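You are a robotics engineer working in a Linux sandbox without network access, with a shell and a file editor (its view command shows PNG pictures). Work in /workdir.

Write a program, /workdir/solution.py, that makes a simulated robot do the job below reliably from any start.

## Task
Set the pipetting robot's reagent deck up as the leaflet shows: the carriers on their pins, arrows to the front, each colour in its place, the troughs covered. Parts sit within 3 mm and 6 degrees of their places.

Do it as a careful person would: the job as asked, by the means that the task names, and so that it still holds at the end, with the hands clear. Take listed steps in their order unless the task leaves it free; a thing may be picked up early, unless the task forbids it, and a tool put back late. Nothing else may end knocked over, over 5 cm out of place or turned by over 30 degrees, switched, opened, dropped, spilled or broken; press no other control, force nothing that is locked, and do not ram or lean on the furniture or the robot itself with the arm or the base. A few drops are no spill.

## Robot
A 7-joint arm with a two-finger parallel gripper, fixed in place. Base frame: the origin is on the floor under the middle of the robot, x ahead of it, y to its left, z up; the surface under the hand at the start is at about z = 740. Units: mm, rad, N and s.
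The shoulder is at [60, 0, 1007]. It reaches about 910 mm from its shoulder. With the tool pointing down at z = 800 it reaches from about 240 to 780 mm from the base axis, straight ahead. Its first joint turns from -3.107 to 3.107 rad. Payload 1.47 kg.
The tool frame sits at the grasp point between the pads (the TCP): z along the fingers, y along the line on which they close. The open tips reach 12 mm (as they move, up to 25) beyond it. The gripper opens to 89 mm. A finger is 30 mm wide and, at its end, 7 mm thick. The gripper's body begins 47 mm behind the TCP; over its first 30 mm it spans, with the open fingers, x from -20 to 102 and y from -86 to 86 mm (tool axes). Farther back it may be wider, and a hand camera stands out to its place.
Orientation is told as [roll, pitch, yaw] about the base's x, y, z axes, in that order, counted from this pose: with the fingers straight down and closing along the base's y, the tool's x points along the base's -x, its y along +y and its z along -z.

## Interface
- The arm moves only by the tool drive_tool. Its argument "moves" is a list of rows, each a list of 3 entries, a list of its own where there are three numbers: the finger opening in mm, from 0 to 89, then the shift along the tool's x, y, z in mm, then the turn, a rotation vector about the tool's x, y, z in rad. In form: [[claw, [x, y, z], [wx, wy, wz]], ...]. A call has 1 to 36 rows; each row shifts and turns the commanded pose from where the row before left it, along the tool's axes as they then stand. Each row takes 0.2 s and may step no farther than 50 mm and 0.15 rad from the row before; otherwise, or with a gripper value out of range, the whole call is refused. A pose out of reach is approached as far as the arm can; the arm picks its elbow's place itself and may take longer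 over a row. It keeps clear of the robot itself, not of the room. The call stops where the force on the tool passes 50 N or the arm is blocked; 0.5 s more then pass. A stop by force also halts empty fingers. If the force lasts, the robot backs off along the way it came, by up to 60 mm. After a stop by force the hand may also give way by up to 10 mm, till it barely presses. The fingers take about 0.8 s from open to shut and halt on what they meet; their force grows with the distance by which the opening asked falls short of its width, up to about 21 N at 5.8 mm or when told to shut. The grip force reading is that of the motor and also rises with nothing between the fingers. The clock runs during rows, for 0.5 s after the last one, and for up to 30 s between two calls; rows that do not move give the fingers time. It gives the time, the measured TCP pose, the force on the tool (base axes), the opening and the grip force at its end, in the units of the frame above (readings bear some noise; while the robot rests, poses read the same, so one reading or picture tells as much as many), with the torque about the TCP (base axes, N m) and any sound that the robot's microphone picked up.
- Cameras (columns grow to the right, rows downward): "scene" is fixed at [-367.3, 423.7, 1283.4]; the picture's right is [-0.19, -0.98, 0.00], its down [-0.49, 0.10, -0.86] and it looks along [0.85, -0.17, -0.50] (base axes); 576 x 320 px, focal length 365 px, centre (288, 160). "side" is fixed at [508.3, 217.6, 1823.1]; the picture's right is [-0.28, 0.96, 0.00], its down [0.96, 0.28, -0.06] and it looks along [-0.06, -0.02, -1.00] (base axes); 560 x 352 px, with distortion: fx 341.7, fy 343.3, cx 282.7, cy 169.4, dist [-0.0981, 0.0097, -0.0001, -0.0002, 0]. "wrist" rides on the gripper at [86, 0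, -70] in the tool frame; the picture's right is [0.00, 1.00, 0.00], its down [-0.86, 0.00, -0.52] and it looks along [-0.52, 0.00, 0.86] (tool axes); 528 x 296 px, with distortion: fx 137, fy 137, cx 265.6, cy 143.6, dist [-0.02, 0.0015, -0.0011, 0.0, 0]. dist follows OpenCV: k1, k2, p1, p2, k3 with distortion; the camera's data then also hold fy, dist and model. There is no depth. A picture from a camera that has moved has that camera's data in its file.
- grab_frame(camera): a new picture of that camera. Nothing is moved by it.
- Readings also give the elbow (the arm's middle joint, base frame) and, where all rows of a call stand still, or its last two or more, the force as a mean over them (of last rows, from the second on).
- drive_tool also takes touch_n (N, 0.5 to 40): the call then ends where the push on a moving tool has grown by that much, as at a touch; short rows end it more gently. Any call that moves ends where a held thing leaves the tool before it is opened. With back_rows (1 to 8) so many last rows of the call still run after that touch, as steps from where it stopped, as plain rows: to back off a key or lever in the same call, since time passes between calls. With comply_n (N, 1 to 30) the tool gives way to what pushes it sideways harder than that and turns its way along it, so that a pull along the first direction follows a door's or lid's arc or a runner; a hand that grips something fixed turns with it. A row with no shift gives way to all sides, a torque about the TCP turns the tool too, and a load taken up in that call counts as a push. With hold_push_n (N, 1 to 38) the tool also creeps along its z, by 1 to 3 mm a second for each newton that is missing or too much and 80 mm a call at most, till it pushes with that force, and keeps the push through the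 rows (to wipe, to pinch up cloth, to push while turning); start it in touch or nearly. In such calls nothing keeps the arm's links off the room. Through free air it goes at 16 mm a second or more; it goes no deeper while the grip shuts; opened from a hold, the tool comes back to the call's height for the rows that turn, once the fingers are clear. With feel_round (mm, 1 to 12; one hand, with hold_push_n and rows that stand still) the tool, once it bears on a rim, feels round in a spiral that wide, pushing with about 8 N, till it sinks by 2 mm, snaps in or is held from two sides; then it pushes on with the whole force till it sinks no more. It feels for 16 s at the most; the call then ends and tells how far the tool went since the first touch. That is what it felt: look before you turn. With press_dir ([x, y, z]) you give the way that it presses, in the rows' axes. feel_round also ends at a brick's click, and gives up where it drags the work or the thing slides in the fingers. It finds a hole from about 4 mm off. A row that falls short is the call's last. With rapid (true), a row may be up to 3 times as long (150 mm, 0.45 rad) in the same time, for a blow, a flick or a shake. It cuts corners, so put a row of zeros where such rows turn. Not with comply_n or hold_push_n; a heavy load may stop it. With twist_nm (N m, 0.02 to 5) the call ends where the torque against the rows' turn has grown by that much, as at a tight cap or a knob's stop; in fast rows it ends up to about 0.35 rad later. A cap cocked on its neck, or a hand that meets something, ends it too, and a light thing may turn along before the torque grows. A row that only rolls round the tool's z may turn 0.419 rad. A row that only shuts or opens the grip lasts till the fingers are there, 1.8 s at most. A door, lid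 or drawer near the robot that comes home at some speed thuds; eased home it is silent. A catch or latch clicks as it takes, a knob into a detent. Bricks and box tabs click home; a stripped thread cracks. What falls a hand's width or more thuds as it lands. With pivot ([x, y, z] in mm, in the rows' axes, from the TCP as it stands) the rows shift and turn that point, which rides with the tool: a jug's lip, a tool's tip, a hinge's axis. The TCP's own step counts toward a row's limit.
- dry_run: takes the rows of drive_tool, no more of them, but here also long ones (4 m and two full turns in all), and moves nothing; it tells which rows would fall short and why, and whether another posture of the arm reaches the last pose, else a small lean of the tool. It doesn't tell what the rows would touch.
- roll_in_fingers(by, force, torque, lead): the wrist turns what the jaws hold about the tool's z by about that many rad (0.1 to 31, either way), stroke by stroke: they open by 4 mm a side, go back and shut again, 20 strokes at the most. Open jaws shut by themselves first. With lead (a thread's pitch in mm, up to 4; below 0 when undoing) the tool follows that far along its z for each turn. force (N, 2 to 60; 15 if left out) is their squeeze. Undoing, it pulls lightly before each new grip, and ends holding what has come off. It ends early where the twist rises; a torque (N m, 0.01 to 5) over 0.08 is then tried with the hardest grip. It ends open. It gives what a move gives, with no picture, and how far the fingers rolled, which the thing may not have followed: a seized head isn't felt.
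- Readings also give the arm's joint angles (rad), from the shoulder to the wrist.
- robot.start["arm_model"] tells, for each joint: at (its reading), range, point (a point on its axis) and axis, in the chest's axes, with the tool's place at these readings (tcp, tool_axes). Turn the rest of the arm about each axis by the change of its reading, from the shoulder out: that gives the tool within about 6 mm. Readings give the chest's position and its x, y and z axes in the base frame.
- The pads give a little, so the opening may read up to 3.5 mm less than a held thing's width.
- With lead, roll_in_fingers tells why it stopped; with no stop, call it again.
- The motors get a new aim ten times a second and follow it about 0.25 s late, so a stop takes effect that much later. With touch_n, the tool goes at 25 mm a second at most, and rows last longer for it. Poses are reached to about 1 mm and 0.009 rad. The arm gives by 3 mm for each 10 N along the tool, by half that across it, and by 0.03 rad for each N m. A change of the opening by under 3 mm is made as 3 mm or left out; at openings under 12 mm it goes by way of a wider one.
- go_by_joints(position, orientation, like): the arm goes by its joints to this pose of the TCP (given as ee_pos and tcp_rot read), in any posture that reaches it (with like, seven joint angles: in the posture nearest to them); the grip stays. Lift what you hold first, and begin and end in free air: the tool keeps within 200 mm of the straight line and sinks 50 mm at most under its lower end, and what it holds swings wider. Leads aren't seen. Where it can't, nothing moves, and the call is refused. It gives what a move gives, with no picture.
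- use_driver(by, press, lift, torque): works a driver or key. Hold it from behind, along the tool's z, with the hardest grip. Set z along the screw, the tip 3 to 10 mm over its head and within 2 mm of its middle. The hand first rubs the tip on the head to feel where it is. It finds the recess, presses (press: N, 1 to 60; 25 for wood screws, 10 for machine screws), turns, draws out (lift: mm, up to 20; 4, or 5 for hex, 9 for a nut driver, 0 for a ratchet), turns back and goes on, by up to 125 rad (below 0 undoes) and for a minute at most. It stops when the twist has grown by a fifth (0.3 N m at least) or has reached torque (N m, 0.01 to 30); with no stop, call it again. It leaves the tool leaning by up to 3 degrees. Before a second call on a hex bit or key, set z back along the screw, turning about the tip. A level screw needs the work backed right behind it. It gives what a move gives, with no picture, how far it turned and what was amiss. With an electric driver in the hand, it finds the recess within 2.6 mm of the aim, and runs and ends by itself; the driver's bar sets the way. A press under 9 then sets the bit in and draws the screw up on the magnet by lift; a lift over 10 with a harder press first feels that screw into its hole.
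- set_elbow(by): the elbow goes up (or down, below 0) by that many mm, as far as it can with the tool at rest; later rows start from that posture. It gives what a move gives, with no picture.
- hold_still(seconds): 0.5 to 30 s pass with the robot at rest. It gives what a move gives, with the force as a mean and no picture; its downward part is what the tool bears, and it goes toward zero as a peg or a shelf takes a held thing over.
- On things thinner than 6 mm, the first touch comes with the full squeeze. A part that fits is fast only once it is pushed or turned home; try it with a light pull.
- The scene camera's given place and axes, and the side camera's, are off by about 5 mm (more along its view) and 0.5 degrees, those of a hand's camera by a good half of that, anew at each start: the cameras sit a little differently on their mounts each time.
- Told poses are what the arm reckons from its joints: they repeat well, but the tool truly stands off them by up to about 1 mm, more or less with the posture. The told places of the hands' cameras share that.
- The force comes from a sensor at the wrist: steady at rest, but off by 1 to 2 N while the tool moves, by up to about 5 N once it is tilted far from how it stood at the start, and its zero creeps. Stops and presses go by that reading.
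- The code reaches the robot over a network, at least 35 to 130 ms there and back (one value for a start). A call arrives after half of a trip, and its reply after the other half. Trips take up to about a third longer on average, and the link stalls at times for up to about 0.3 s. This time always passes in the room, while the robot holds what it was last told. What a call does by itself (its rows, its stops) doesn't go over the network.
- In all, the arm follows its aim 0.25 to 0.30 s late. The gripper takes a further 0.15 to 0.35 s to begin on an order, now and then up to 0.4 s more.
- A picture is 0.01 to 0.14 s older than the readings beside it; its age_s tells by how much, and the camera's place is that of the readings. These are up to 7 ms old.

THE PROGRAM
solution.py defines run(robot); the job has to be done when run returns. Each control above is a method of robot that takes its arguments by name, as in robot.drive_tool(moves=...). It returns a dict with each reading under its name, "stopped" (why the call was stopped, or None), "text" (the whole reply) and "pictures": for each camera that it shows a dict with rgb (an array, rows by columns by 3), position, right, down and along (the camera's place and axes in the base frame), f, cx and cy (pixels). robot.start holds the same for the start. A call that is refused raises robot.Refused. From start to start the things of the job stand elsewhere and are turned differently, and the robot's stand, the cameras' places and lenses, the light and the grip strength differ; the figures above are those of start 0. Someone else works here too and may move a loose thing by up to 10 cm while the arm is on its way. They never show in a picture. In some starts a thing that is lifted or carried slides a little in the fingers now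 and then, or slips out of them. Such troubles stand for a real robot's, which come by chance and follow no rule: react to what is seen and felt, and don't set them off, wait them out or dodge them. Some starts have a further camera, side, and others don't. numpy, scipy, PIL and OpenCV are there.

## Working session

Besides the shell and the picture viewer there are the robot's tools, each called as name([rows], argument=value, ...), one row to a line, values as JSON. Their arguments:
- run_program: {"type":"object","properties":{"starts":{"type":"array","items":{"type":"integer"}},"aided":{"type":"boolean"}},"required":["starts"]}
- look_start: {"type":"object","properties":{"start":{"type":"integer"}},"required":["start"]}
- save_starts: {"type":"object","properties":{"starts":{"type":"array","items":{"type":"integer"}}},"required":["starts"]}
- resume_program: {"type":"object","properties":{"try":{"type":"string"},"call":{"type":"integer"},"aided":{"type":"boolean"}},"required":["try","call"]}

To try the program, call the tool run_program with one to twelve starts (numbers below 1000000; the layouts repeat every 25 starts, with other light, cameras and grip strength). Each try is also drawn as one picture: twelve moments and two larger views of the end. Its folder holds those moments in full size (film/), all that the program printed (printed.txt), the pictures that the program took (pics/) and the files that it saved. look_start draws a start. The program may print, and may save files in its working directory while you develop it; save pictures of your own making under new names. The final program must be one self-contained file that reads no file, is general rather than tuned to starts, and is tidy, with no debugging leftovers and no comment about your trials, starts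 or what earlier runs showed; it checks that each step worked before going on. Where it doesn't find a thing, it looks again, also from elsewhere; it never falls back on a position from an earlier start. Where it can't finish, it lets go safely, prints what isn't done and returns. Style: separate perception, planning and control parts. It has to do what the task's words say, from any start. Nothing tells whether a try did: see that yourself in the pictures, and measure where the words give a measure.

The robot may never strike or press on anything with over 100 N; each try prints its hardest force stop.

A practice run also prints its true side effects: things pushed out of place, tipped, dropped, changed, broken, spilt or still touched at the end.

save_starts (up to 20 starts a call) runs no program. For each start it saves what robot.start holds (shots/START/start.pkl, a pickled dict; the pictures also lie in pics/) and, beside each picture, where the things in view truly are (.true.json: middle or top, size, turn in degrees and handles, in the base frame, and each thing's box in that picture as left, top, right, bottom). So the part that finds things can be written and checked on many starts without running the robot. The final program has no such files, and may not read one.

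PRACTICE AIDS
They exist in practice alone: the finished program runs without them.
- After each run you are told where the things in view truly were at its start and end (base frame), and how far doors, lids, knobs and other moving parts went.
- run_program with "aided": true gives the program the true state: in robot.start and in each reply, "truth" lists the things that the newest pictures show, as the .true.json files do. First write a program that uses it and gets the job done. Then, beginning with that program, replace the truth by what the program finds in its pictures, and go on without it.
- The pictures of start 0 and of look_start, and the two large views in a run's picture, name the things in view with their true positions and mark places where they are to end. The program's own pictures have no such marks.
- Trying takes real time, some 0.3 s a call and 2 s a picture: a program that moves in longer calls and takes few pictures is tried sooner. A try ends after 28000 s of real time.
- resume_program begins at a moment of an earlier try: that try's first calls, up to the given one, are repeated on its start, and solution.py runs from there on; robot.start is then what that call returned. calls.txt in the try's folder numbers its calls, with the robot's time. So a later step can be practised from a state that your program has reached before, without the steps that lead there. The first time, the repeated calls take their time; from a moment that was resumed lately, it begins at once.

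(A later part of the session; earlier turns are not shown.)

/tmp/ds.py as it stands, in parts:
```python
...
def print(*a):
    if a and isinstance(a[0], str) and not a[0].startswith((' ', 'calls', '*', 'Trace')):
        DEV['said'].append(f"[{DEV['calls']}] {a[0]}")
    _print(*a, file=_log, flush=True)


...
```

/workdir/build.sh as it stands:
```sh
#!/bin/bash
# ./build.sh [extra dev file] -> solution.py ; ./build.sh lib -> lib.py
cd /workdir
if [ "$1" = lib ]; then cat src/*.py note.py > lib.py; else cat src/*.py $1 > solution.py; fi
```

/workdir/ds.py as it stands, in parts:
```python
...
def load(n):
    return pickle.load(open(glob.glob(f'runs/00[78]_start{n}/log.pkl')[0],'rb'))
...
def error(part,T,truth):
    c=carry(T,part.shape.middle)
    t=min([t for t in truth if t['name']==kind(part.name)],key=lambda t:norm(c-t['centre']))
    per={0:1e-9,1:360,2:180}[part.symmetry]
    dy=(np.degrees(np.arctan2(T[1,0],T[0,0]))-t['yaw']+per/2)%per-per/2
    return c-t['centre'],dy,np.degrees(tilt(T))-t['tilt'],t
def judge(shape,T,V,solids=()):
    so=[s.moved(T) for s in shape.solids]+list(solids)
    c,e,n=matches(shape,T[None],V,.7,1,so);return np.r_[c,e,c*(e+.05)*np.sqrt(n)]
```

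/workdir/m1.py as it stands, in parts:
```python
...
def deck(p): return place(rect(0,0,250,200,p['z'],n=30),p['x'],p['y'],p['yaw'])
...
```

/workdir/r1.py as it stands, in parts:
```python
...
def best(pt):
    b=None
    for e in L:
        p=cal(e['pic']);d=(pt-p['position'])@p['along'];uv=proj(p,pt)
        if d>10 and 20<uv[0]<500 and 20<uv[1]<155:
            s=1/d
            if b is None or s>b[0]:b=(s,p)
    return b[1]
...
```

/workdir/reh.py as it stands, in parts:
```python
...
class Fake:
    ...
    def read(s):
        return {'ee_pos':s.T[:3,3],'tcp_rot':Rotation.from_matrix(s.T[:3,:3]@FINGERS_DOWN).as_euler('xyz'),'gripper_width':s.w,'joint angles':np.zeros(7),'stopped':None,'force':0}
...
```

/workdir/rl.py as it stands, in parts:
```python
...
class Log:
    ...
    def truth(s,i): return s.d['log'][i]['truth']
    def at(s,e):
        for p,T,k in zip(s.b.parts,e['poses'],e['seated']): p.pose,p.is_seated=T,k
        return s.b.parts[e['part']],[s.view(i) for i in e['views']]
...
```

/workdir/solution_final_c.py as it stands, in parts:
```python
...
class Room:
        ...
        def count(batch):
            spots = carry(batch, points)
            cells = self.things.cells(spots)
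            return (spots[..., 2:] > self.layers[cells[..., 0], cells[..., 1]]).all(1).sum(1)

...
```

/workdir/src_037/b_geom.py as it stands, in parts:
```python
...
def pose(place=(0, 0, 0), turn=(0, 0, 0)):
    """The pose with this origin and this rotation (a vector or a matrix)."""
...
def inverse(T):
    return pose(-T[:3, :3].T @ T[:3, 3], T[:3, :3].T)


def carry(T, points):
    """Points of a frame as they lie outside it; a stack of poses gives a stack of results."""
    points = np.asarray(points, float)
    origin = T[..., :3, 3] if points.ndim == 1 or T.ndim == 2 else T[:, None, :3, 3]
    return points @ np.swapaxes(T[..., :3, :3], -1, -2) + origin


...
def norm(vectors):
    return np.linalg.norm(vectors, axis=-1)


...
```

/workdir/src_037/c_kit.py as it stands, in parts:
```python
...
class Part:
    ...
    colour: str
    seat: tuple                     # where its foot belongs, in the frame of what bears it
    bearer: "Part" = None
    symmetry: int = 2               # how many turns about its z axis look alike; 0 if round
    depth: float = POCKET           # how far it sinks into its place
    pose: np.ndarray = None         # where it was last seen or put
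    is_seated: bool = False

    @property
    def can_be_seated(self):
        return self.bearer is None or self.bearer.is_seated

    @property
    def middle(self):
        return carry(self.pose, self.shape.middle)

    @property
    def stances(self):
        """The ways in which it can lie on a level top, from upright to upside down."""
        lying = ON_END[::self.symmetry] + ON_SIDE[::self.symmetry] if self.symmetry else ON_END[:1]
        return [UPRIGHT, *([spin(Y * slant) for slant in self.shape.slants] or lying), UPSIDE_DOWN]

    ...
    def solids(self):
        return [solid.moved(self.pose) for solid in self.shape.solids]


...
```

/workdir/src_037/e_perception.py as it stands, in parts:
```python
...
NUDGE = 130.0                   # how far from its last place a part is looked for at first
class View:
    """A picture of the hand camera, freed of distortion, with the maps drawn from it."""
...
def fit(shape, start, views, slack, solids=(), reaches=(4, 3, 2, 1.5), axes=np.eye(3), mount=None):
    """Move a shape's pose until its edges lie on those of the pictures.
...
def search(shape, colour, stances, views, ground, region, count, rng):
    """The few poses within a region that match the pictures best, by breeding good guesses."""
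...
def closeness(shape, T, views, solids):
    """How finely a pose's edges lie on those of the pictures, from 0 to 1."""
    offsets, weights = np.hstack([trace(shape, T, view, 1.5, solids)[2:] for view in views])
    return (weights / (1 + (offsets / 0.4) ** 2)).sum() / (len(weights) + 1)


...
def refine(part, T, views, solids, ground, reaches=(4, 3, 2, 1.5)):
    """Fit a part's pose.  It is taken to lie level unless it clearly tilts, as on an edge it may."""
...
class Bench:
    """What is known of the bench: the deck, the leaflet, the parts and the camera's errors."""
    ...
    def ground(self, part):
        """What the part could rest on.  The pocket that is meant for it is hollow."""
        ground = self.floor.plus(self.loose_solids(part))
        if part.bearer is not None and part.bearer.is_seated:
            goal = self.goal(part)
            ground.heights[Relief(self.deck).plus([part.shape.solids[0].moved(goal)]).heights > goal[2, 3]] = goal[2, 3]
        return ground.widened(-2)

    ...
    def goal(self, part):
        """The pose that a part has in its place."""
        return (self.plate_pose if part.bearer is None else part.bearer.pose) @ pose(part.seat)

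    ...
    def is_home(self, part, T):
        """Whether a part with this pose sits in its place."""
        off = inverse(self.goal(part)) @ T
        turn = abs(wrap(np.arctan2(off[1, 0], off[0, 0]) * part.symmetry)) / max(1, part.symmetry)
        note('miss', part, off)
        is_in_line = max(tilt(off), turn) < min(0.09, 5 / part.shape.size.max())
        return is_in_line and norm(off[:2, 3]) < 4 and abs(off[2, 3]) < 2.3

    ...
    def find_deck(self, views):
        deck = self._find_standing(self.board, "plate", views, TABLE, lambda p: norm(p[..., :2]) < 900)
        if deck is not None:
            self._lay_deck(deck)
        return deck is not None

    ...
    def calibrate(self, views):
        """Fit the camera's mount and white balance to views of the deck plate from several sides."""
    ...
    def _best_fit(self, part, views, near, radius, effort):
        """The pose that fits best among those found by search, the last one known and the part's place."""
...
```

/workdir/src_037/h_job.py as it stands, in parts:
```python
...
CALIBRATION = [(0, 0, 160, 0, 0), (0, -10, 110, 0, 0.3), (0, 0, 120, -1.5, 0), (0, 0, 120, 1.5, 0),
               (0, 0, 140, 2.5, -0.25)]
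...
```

```bash
cd /workdir && cat runs/038_start20024/pics/235_wrist.json; echo; cat ds.py | head -60; sed -n 420,445p src/e_perception.py; sed -n 1560,1662p solution.py; cat note.py dev.py | head -120
```

```text
{"position": [420.9, 361.7, 946.9], "right": [0.9999, 0.0176, 0.0051], "down": [0.0094, -0.732, 0.6812], "along": [0.0157, -0.6811, -0.732], "f": 137.0, "cx": 265.6, "cy": 143.6, "fy": 137.0, "dist": [-0.02, 0.0015, -0.0011, 0.0, 0], "model": "radial", "age_s": 0.025}
import pickle,glob,numpy as np,cv2
def load(n):
    return pickle.load(open(glob.glob(f'runs/00[78]_start{n}/log.pkl')[0],'rb'))
ALL=[100,101,102,104,105,106,107,109,111,112,115,116,117,121,123]
def mosaic(ims,cols):
    h,w=ims[0].shape[:2]
    ims=list(ims)+[np.zeros_like(ims[0])]*(-len(ims)%cols)
    return np.vstack([np.hstack(ims[i:i+cols]) for i in range(0,len(ims),cols)])
from lib import *
def views_of(d): return [View(e['pic'],e['T'],e['w']) for e in d['log']]
def tr(d,name): return [t for t in d['truth'] if t['name']==name]
def truth_pose(t): return pose((*t['centre'][:2],t['foot_top_z'][0]),Z*np.radians(t['yaw']))
def deck_truth(d):
    T=truth_pose(tr(d,'deck plate')[0]);T[2,3]=740;return T
def overlay(view,items,s=2,gain=None):
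    im=cv2.resize(np.clip(view.rgb[...,::-1]*(gain or 170/view.white.mean()),0,255).astype(np.uint8),None,fx=s,fy=s,interpolation=cv2.INTER_CUBIC)
    for shape,T in items:
        e=shape.edges[showing(shape.edges,carry(inverse(T),view.eye))];P=carry(T,e[:,0])
        P=P[view.sees(P,[x.moved(T) for x in shape.solids])]
        for u in view.pixels(carry(view.inward,P))[0]: cv2.circle(im,tuple(np.round(((u+.5)*s-.5)*8).astype(int)),6,(255,0,255),-1,cv2.LINE_AA,3)
    return im
NAMES={'trough carrier':'trough carrier','vial carrier':'vial carrier','tip carrier':'tip carrier','trough':'reagent trough','lid':'trough lid','vial':'dye vial','cup':'used tip cup','rack':'pipette tip rack'}
def kind(name):
    if name.startswith('lid'): return 'trough lid'
    return NAMES.get(name) or NAMES[name.split()[-1]]
def error(part,T,truth):
    c=carry(T,part.shape.middle)
    t=min([t for t in truth if t['name']==kind(part.name)],key=lambda t:norm(c-t['centre']))
    per={0:1e-9,1:360,2:180}[part.symmetry]
    dy=(np.degrees(np.arctan2(T[1,0],T[0,0]))-t['yaw']+per/2)%per-per/2
    return c-t['centre'],dy,np.degrees(tilt(T))-t['tilt'],t
def judge(shape,T,V,solids=()):
    so=[s.moved(T) for s in shape.solids]+list(solids)
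    c,e,n=matches(shape,T[None],V,.7,1,so);return np.r_[c,e,c*(e+.05)*np.sqrt(n)]
        if part.bearer is not None and part.bearer.is_seated:
            goal = self.goal(part)
            ground.heights[Relief(self.deck).plus([part.shape.solids[0].moved(goal)]).heights > goal[2, 3]] = goal[2, 3]
        return ground.widened(-2)

    def floor_within(self, margin):
        """The highest point of the bench and the deck within the margin of each spot."""
        if margin not in self.wide_floors:
            self.wide_floors[margin] = self.floor.widened(margin)
        return self.wide_floors[margin]

    def _lay_deck(self, deck):
        self.deck, self.plate_pose, self.wide_floors = deck, deck, {}
        self.floor = Relief(deck).plus([solid.moved(deck) for solid in self.board.solids])

    def goal(self, part):
        """The pose that a part has in its place."""
        return (self.plate_pose if part.bearer is None else part.bearer.pose) @ pose(part.seat)

    def track_plate(self, views):
        """The deck plate lies loose on the board; if it has plainly been shoved, so has all that sits on it."""
        solids = self.loose_solids()
        seen = fit(self.plate, self.plate_pose, views, [2, 2, 0, 0, 0, 0.015], solids)
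        as_seen, as_known = (closeness(self.plate, T, views, solids) for T in (seen, self.plate_pose))
        if as_seen > max(CRISP, 2 * as_known):
            note('shove', distance(seen, self.plate_pose) + 10)
class Setback(Exception):
    """A step did not work out, and the part has to be looked for anew."""


class Scout:
    """Takes the hand camera round the bench and keeps the bench's model up to date."""

    def __init__(self, arm, bench, planner):
        self.arm, self.bench, self.planner = arm, bench, planner

    def look(self):
        return self.bench.view(self.arm.picture(), self.arm.pose, self.arm.opening)

    def go(self, room, goal, opening):
        """Take the empty hand to a pose, and open it as asked on the way; close to things it feels its way."""
        arm = self.arm
        points = np.vstack([hand_points(arm.claw), hand_points(opening)])
        path = self.planner.route(room, arm.aim, goal, points)
        clearance = room.clearance(goal[None], hand_points(opening))[0]
        if path is None or clearance == 0:
            return False
        if opening != arm.claw:
            arm.follow(path[:1])
            arm.set_opening(opening)
        if clearance < 3:
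            return arm.follow(path[:-1]) and arm.follow([goal], step=4.5, touch_n=5)
        return arm.follow(path)

    def look_from(self, room, tool):
        """A list with the view from a free pose, empty if the hand does not get there.

        Straight moves let the elbow creep sideways, so it is put back here where there is room.
        """
        arrived = self.go(room, tool, FULL_OPENING)
        if abs(self.arm.joints[2]) > 0.45:
            self.arm.take_posture(self.arm.aim, self.planner.kinematics.solve([self.arm.aim])[0][0])
        return [self.look()] if arrived else []

    def views_of(self, points, reach, wishes, taken=()):
        """Add pictures of the points to those taken, one for each wished turn and lean."""
        room, views = Room(self.bench), list(taken)
        for turn, lean in wishes:
            tool = self.planner.viewpoint(room, points, reach, turn, lean, views)
            views += self.look_from(room, tool) if tool is not None else []
        return views

    def overview(self, heading, radius, lean):
        """A view from high over the bench, in a direction and at a distance from the shoulder."""
        arm, kinematics = self.arm, self.planner.kinematics
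        arm.follow([shifted(arm.aim, Z * max(0, OVERLOOK - arm.aim[2, 3]))])
        place = kinematics.shoulder[:2] + radius * np.array([np.cos(heading), np.sin(heading)])
        tool = tool_pose((*place, OVERLOOK), heading, lean)
        arm.take_posture(tool, kinematics.solve([tool])[0][0])
        return self.look()

    def find_deck(self):
        """Find the deck from above, and once more from nearer; give the views that calibrate the camera."""
        bench, overviews = self.bench, []
        bearing = self.planner.bearing(self.arm.pose[:3, 3])
        for turn in (0, 0.6, -0.6, 1.2, -1.2):
            overviews.append(self.overview(bearing + turn, 400, 0.2))
            if bench.find_deck(overviews):
                overviews.append(self.overview(self.planner.bearing(bench.deck[:3, 3]), 340, 0.45))
                views = self.deck_views() if bench.find_deck(overviews) else []
                if len(views) > 2 and bench.calibrate(views):
                    return views
        return None

    def find_leaflet(self, views):
        """Find the leaflet's stand, so that the hand can keep clear of it."""
        if not self.bench.find_leaflet(views):
            spot = carry(self.bench.deck, [(0, 140, 60)])
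            self.bench.find_leaflet(self.views_of(spot, 300, [(0.5, 0.3), (-0.5, 0.3)], views))

    def deck_views(self):
        deck, room, views = self.bench.deck, Room(self.bench), []
        back = np.arctan2(deck[1, 1], deck[0, 1])
        side = 1 if wrap(self.planner.bearing(deck[:3, 3]) - back) > 0 else -1
        for *place, heading, lean in CALIBRATION:
            views += self.look_from(room, tool_pose(carry(deck, place), back + side * heading, lean))
        return views

    def survey(self, parts, views=(), rounds=3):
        """Look all over the bench for the parts, from other sides each round till all are found."""
        bench, views = self.bench, list(views)
        missing = sorted(parts, key=lambda part: part.colour in DULL)
        for count in range(rounds):
            for i, spot in enumerate(SURVEY):
                turn = bench.rng.uniform(-1.5, 1.5) if count else 0.7 * (i % 3 - 1)
                views += self.views_of(carry(bench.deck, [(*spot, 20)]), 250 - 30 * count, [(turn, 0.1)])
            missing = [part for part in missing if not (bench.find(part, views) or bench.find(part, views, effort=4))]
            views = views[-len(SURVEY):]
            if not missing:
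                return

    def locate(self, part):
        """Measure a part from two sides, searching farther if it is not where it was; give the views."""
        bench, reach = self.bench, 135 + 0.3 * part.shape.size.max()
        for _ in range(4):
            if part.pose is None:
                self.survey([part], rounds=2)
                if part.pose is None:
                    break
def note(*a): pass

# ---------------------------------------------------------------- dev only
import resource, pickle, time, traceback
np.set_printoptions(precision=2, suppress=True, linewidth=170)
DEV = dict(views=[], events=[], truth={}, calls=0, last=None, said=[], now=[])
KINDS = {'trough carrier': 'trough carrier', 'vial carrier': 'vial carrier', 'tip carrier': 'tip carrier', 'trough': 'reagent trough', 'vial': 'dye vial', 'cup': 'used tip cup', 'rack': 'pipette tip rack'}


def _err(part, T):
    kind = 'trough lid' if part.name.startswith('lid') else KINDS.get(part.name) or KINDS[part.name.split()[-1]]
    c = carry(T, part.shape.middle)
    ts = [t for t in DEV['now'] if t['name'] == kind]
    if not ts:
        return ''
    t = min(ts, key=lambda t: norm(c - t['centre']))
    per = {0: 1e-9, 1: 360, 2: 180}[part.symmetry]
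    dy = (np.degrees(np.arctan2(T[1, 0], T[0, 0])) - t['yaw'] + per / 2) % per - per / 2
    return f"ERR {np.round(c - t['centre'], 1)} yaw {dy:.0f} tilt {np.degrees(tilt(T)):.0f}/{t['tilt']}{' z' + str(T[:3, 2].round(1)) if tilt(T) > 1 else ''}"


def note(kind, *a):
    ids = lambda views: [getattr(v, 'n', -1) for v in views]
    say = lambda *x: print(f"  [{DEV['calls']}]", *x)
    if kind == 'begin':
        DEV['scout'] = a[0]
    elif kind == 'standing':
        i = np.argmax(a[0] * a[1])
        say('standing', *[round(float(x[i]), 2) for x in a])
    elif kind == 'shows':
        if DEV['last']:
            c, e, n = a[0]
            what, DEV['last'] = DEV['last'], None
            DEV['events'][-1]['shows'] = (c, e, n)
            if not what.startswith('confirm') or e < .33 or c < .45 or n < 20:
                say(what, f"c{c:.2f} e{e:.2f} n{n:.0f}")
    elif kind in ('find', 'confirm', 'in hand'):
        part, T, views = a[:3]
        b = DEV['scout'].bench
        DEV['events'].append(dict(kind=kind, part=b.parts.index(part), T=T, views=ids(views), more=a[3:], poses=[p.pose for p in b.parts], seated=[p.is_seated for p in b.parts]))
        if T is None:
            say(kind, part.name, 'nothing')
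        else:
            v = ids(views)
            DEV['last'] = f"{kind} {part.name} v{v if len(v) < 5 else len(v)} @{carry(inverse(b.deck), carry(T, part.shape.middle)).round(0)} {_err(part, T)}" + DEV.pop('home', '')
            if kind == 'in hand':
                d = inverse(views[0].tool) @ T @ inverse(a[3]) @ views[0].tool
                m = views[0].tool[:3, :3].T @ (carry(T, part.shape.middle) - carry(a[3], part.shape.middle))
                DEV['last'] += f" slid {m.round(1)} {turn_between(np.eye(4), d)[1]:.3f} {a[4].round(1)}"
    elif kind == 'transfer':
        part, p = a[:2]
        say('plan', part.name, 'seat' if p.is_seat else 'PARK', f"w{p.width:.0f} lean {lean_of(p.pick):.2f}->{lean_of(p.target @ p.grip):.2f} tw {a[2]} grip {p.grip[:3, 3].round(0)} cost {p.cost:.2f}")
    elif kind in ('lowered', 'felt', 'pushed', 'landed'):
        say(kind, f"short {a[1]:.1f} f {a[2]['force']} {str(a[2]['stopped'])[:60]}")
    elif kind == 'miss':
        if norm(a[1][:3, 3]) < 30:
            say('miss', a[0].name, a[1][:3, 3].round(1), f"tilt {tilt(a[1]):.3f} yaw {np.arctan2(a[1][1, 0], a[1][0, 0]):.3f}")
    elif kind == 'home':
        DEV['home'] = f" home {a[3](a[1]):.2f} free {a[3](a[2]) if a[2] is not None else 0:.2f}"
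    elif kind == 'shade':
        DEV['home'] = DEV.get('home', '') + f" sh{a[2]:.2f}@{a[0]:.1f}"
    elif kind == 'shove':
        if a[0] > 1.2:
            say('SHOVE', round(a[0], 1))
    elif kind == 'askew':
        say('ASKEW', a[0].name, a[1], a[2].cost, a[2].target[:3, 3])
    elif kind == 'neighbour':
        say('NEIGHBOUR', a[0].name, round(a[1], 1))


class Spy:
    def __init__(self, robot):
        self.robot, self.start, self.Refused = robot, robot.start, robot.Refused

    def __getattr__(self, name):
        def call(**k):
            r = getattr(self.robot, name)(**k)
            DEV['calls'] += 1
            if DEV['calls'] > 1100:
                raise KeyboardInterrupt
            if name == 'grab_frame':
                DEV['now'] = list(r.get('truth') or [])
            elif r['stopped'] and not ('touch_n' in k and k['moves'][0][0] == 0 and 'as much as' in r['stopped']):
                print(f"  [{DEV['calls']}] STOPPED {name}: {r['stopped'][:70]} | f {r['force']} w {r['gripper_width']} j {r['joint angles']}")
            DEV['t'] = r.get('time_s', DEV.get('t'))
            return r
        return call


_view, _run, _follow = Bench.view, run, Arm.follow


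def _spy_view(self, picture, tool, opening):
    v = _view(self, picture, tool, opening)
    v.n = len(DEV['views'])
    DEV['views'].append(dict(pic=dict(picture), T=tool, w=opening, truth=DEV['now'], call=DEV['calls'], j=DEV['scout'].arm.joints))
    return v


def _spy_follow(self, path, *a, **k):
    ok = _follow(self, path, *a, **k)
    if not ok and self.reading['stopped'] is None:
        print(f"  [{DEV['calls']}] SHORT by {(path[-1] - self.pose)[:3, 3]} {turn_between(self.pose, path[-1])} j {self.joints}")
    return ok


Bench.view, Arm.follow = _spy_view, _spy_follow


_print, _log = print, open('dev.txt', 'w')


def print(*a):
    if a and isinstance(a[0], str) and not a[0].startswith((' ', 'calls', '*', 'Trace')):
        DEV['said'].append(f"[{DEV['calls']}] {a[0]}")
    _print(*a, file=_log, flush=True)


def run(robot):
    t = time.process_time()
```

```bash
cd /workdir && ./build.sh lib && cat > off.py <<'E'
"""offline replay of a final run's pictures"""
from ds import *
import json,os,lib
np.set_printoptions(precision=2,suppress=True,linewidth=170)
class Pics:
    def __init__(s,name):
        s.dir=glob.glob(f'runs/{name}')[0];s.ns=sorted(int(os.path.basename(f)[:-10]) for f in glob.glob(s.dir+'/pics/*_wrist.png'))
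        p=s.pic(0);v=View(p,np.eye(4),89.)
        R=np.array([[0,1,0],[-.857,0,-.515],[-.515,0,.857]]).T
        s.cam=pose((86,0,-70),Rotation.from_matrix(R).as_matrix())
        s.b=b=Bench();ns=s.ns[1:];ov=[]
        for i,n in enumerate(ns):
            ov.append(s.view(n))
            if b.find_deck(ov):break
        ov.append(s.view(ns[i+1]));b.find_deck(ov)
        V=[s.view(n) for n in ns[i+2:i+2+len(CALIBRATION)]]
        s.ok=b.calibrate(V)
    def pic(s,n):
        p=json.load(open(f'{s.dir}/pics/{n:03d}_wrist.json'));p['rgb']=cv2.imread(f'{s.dir}/pics/{n:03d}_wrist.png')[...,::-1].copy();return p
    def view(s,n,w=88.):
        p=s.pic(n);told=View(p,np.eye(4),w).told
        return s.b.view(p,told@inverse(s.cam),w)
    def seat(s,k):
        for p in s.b.parts[:k]: p.pose,p.is_seated=s.b.goal(p),True
E
cat > q36.py <<'E'
from off import *
P=Pics('038_start20024');b=P.b;print(P.ok,b.deck[:3,3],b.mount[:3,3])
P.seat(6);p=b.parts[6];G=b.goal(p)
for ns in ((235,237),(251,253),(267,270),(313,315),(283,286,288)):
    V=[P.view(n) for n in ns];so=b.solids(p)
    for seed in range(3):
        b.rng=np.random.default_rng(seed);p.pose=G
        T=b._best_fit(p,V,p.middle,NUDGE,1);o=inverse(G)@T
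        home=fit(p.shape,G,V,[.6,.6,.1,0,0,.01],so,(2.5,1.5))
        print(ns,b.is_home(p,T),o[:3,3],o[:3,2],'best',lib.judge(p.shape,T,V,so),round(closeness(p.shape,T,V,so),2),'home',lib.judge(p.shape,home,V,so),round(closeness(p.shape,home,V,so),2))
E
python3 q36.py
```

```text
True [455.86 215.2  739.99] [-1.25 -1.31 -1.13]
(235, 237) True [-0.19  1.41 -0.03] [0. 0. 1.] best [ 0.96  0.46 89.  ] 0.47 home [ 0.96  0.46 89.  ] 0.47
(235, 237) True [-0.19  1.41 -0.03] [0. 0. 1.] best [ 0.96  0.46 89.  ] 0.47 home [ 0.96  0.46 89.  ] 0.47
(235, 237) True [-0.19  1.41 -0.03] [0. 0. 1.] best [ 0.96  0.46 89.  ] 0.47 home [ 0.96  0.46 89.  ] 0.47
(251, 253) True [ 0.1   2.59 -0.3 ] [-0.  0.  1.] best [ 0.96  0.52 89.  ] 0.51 home [ 0.95  0.42 89.  ] 0.45
(251, 253) True [ 0.1   2.59 -0.34] [0. 0. 1.] best [ 0.96  0.52 89.  ] 0.51 home [ 0.95  0.42 89.  ] 0.45
(251, 253) False [ 0.13  2.2  16.96] [-0. -0. -1.] best [  0.96   0.52 100.  ] 0.51 home [ 0.95  0.42 89.  ] 0.45
(267, 270) True [-0.12  1.64 -0.04] [ 0. -0.  1.] best [ 0.95  0.43 89.  ] 0.45 home [ 0.95  0.43 89.  ] 0.45
(267, 270) True [-0.12  1.64 -0.04] [ 0. -0.  1.] best [ 0.95  0.43 89.  ] 0.45 home [ 0.95  0.43 89.  ] 0.45
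(267, 270) True [-0.12  1.64 -0.04] [ 0. -0.  1.] best [ 0.95  0.43 89.  ] 0.45 home [ 0.95  0.43 89.  ] 0.45
(313, 315) True [-0.21  1.78 -0.04] [0. 0. 1.] best [ 0.96  0.5  89.  ] 0.46 home [ 0.96  0.5  89.  ] 0.46
(313, 315) True [-0.21  1.78 -0.04] [0. 0. 1.] best [ 0.96  0.5  89.  ] 0.46 home [ 0.96  0.5  89.  ] 0.46
(313, 315) True [-0.21  1.78 -0.04] [0. 0. 1.] best [ 0.96  0.5  89.  ] 0.46 home [ 0.96  0.5  89.  ] 0.46
(283, 286, 288) True [-0.41  1.37 -0.01] [0. 0. 1.] best [ 0.96  0.53 96.  ] 0.47 home [ 0.96  0.53 96.  ] 0.47
(283, 286, 288) True [-0.41  1.37 -0.01] [0. 0. 1.] best [ 0.96  0.53 96.  ] 0.47 home [ 0.96  0.53 96.  ] 0.47
(283, 286, 288) True [-0.41  1.37 -0.01] [0. 0. 1.] best [ 0.96  0.53 96.  ] 0.47 home [ 0.96  0.53 96.  ] 0.47
```

```bash
cd /workdir && ls runs/*/log.pkl | wc -l && ls runs/*/log.pkl | cut -d/ -f2 | cut -d_ -f1 | uniq -c | tr '\n' ' '; nproc; free -g | head -2; grep -n "home" src/e_perception.py; cat > q37.py <<'E'
from rl import *
lib.note=lambda *a:None
k,K=int(sys.argv[1]),int(sys.argv[2])
def depth(p): return 1+(depth(p.bearer) if p.bearer else 0)
rows=[]
for d in sorted(sum((glob.glob(f'runs/{p}*/log.pkl') for p in sys.argv[3:]),[]))[k::K]:
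    name=d.split('/')[1]
    try: L=Log(name)
    except Exception as x: print(name,x);continue
    b=L.b
    for e in L.ev:
        if e['kind']!='find' or not 2<=len(e['views'])<=4 or e['T'] is None or min(e['views'])<0: continue
        p,vs=L.at(e)
        if p.bearer is None or not p.can_be_seated or norm(carry(e['T'],p.shape.middle)-carry(b.goal(p),p.shape.middle))>40: continue
        so,gr=b.solids(p),b.ground(p);G=b.goal(p)
        def w(T):
            c,ed,n=lib.judge(p.shape,T,vs,so);return c*(ed+.05)*np.sqrt(n)
        found=search(p.shape,p.colour,p.stances,vs,gr,lambda q:norm((q-G[:3,3])[...,:2])<NUDGE,3000,b.rng)[:3]+[e['T']]
        if not p.flips: found.append(G@pose((0,0,17.5),Y*np.pi))
        fs=[refine(p,T,vs,so,gr) for T in found];best=max(fs,key=w)
        hs=[fit(p.shape,G,vs,[s,s,.1,0,0,.01],so,(2.5,1.5)) for s in (.6,.6*depth(p))]
        tr_=None
        try:
            off,dy,dt,t=error(p,G,L.truth(e['views'][-1]));tr_=(round(float(norm(off)),1),t['tilt'])
        except Exception: pass
        rows.append((name,e['views'],p.name,b.is_home(p,best),[w(h)/w(best) for h in hs],[b.is_home(p,h) for h in hs],tr_,best[2,2]))
    pickle.dump(rows,open(f'/tmp/q37_{k}.pkl','wb'))
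E
```

```text
95
      1 004       1 005       1 006       3 007      12 008       1 009       3 011       4 012       4 013       5 014       5 015       7 016       6 021       4 023       3 024       2 025       2 030       4 031      10 032      11 033       6 036 2
               total        used        free      shared  buff/cache   available
Mem:               3           0           3           0           0           3
450:    def is_home(self, part, T):
526:            home = fit(part.shape, self.goal(part), views, [0.6, 0.6, 0.1, 0, 0, 0.01], solids, (2.5, 1.5))
527:            note('home', part, home, best, worth)
528:            best = home if best is None or worth(home) > 0.85 * worth(best) else best
```

```bash
cd /workdir && export OMP_NUM_THREADS=1 OPENBLAS_NUM_THREADS=1; time (for k in 0 1; do timeout 560 python3 q37.py $k 2 021 023 024 025 030 031 032 033 036 & done; wait); cat > q38.py <<'E'
import pickle,numpy as np
R=sum((pickle.load(open(f'/tmp/q37_{k}.pkl','rb')) for k in (0,1)),[])
print(len(R))
for r in R:
    v=[(r[5][i] if r[4][i]>.85 else r[3]) for i in (0,1)]
    true=None if r[6] is None else (r[6][0]<4 and r[6][1]<5)
    if v[0]!=v[1] or (true is not None and v[1]!=true) or (not r[3] and min(r[4])>.6 and min(r[4])<.95): print(r[:4],np.round(r[4],2),v,r[6],round(r[7],1))
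E
python3 q38.py
```

```text
793
('021_start216', [77, 78], 'lid of the brown trough', np.False_) [0.95 0.96] [np.True_, np.True_] (0.6, 0) -1.0
('021_start216', [121, 122, 123], 'tip rack', np.False_) [0.87 0.86] [np.True_, np.True_] (0.9, 0) 1.0
('021_start222', [63, 64], 'lid of the brown trough', np.False_) [0.93 0.95] [np.True_, np.True_] (1.1, 0) -1.0
('023_start216', [61, 62], 'lid of the white trough', np.False_) [0.92 0.98] [np.True_, np.True_] (1.1, 0) -1.0
('023_start216', [68, 69], 'lid of the brown trough', np.False_) [0.94 0.97] [np.True_, np.True_] (0.5, 0) -1.0
('023_start216', [112, 113, 114], 'tip rack', np.False_) [0.85 0.86] [np.True_, np.True_] (2.0, 0) 1.0
('024_start317', [115, 116, 117], 'tip rack', np.False_) [0.9 0.9] [np.True_, np.True_] (1.3, 0) 1.0
('032_start507', [63, 64], 'lid of the brown trough', np.False_) [0.94 0.99] [np.True_, np.True_] (1.1, 0) -1.0
('032_start515', [119, 120, 121], 'tip rack', np.False_) [0.88 0.89] [np.True_, np.True_] (0.9, 0) 1.0
('033_start524', [58, 59], 'lid of the white trough', np.False_) [0.35 0.37] [np.False_, np.False_] (3.4, 0) 1.0
('023_start222', [63, 64], 'lid of the brown trough', np.False_) [0.95 0.98] [np.True_, np.True_] (0.9, 0) -1.0
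('023_start317', [153, 154, 155], 'tip rack', np.False_) [0.86 0.86] [np.True_, np.True_] (1.1, 0) 1.0
('024_start342', [121, 122, 123], 'tip rack', np.False_) [0.86 0.86] [np.True_, np.True_] (0.6, 0) 1.0
('032_start521', [68, 69], 'lid of the brown trough', np.False_) [0.95 0.95] [np.True_, np.True_] (2.1, 0) -1.0
('033_start604', [63, 64], 'lid of the brown trough', np.False_) [0.93 0.93] [np.True_, np.True_] (1.1, 0) -1.0
real	6m58.040s
user	13m28.583s
sys	0m3.255s
```

```bash
cd /workdir && python3 - <<'E'
import re
f='src/c_kit.py';s=open(f).read()
old='''    @property
    def middle(self):
        return carry(self.pose, self.shape.middle)
'''
new='''    @property
    def play(self):
        """How far it may sit beside its place; the play of what bears it adds to its own."""
        return 0.6 + (0 if self.bearer is None else self.bearer.play)

'''+old
assert s.count(old)==1;open(f,'w').write(s.replace(old,new))
f='src/e_perception.py';s=open(f).read()
old="home = fit(part.shape, self.goal(part), views, [0.6, 0.6, 0.1, 0, 0, 0.01], solids, (2.5, 1.5))"
new="home = fit(part.shape, self.goal(part), views, [part.play, part.play, 0.1, 0, 0, 0.01], solids, (2.5, 1.5))"
assert s.count(old)==1;open(f,'w').write(s.replace(old,new))
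E
./build.sh lib && cat > q39.py <<'E'
from off import *
P=Pics('038_start20024');b=P.b
P.seat(6);p=b.parts[6];G=b.goal(p)
def w(T,V,so):
    c,e,n=lib.judge(p.shape,T,V,so);return c*(e+.05)*np.sqrt(n)
for ns in ((235,237),(251,253),(267,270),(313,315)):
    V=[P.view(n) for n in ns];so=b.solids(p);r=[]
    flip=refine(p,G@pose((0,2,17.3),Y*np.pi),V,so,b.ground(p))
    for seed in range(5):
        b.rng=np.random.default_rng(seed);p.pose=G if seed%2 else flip
        r.append(bool(b.is_home(p,b._best_fit(p,V,p.middle,NUDGE,1))))
    print(ns,r,[round(w(fit(p.shape,G,V,[s,s,.1,0,0,.01],so,(2.5,1.5)),V,so)/w(flip,V,so),2) for s in (.6,1.8)])
E
python3 q39.py; ./final.sh solution_final_d.py && diff solution_final_c.py solution_final_d.py; awk 'length>120' solution_final_d.py | wc -l
```

```text
(235, 237) [True, True, True, True, True] [np.float64(0.84), np.float64(0.95)]
(251, 253) [True, True, True, True, True] [np.float64(0.77), np.float64(0.92)]
(267, 270) [True, True, True, True, True] [np.float64(0.8), np.float64(0.92)]
(313, 315) [True, True, True, True, True] [np.float64(0.9), np.float64(0.95)]
389a390,394
>     def play(self):
>         """How far it may sit beside its place; the play of what bears it adds to its own."""
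>         return 0.6 + (0 if self.bearer is None else self.bearer.play)
> 
>     @property
1041c1046
<             home = fit(part.shape, self.goal(part), views, [0.6, 0.6, 0.1, 0, 0, 0.01], solids, (2.5, 1.5))
---
>             home = fit(part.shape, self.goal(part), views, [part.play, part.play, 0.1, 0, 0, 0.01], solids, (2.5, 1.5))
0
```

```bash
cd /workdir && cp solution_final_d.py solution.py && cp -r src src_039 && python3 -c "import ast;ast.parse(open('solution.py').read())"
```

```text
(no output)
```

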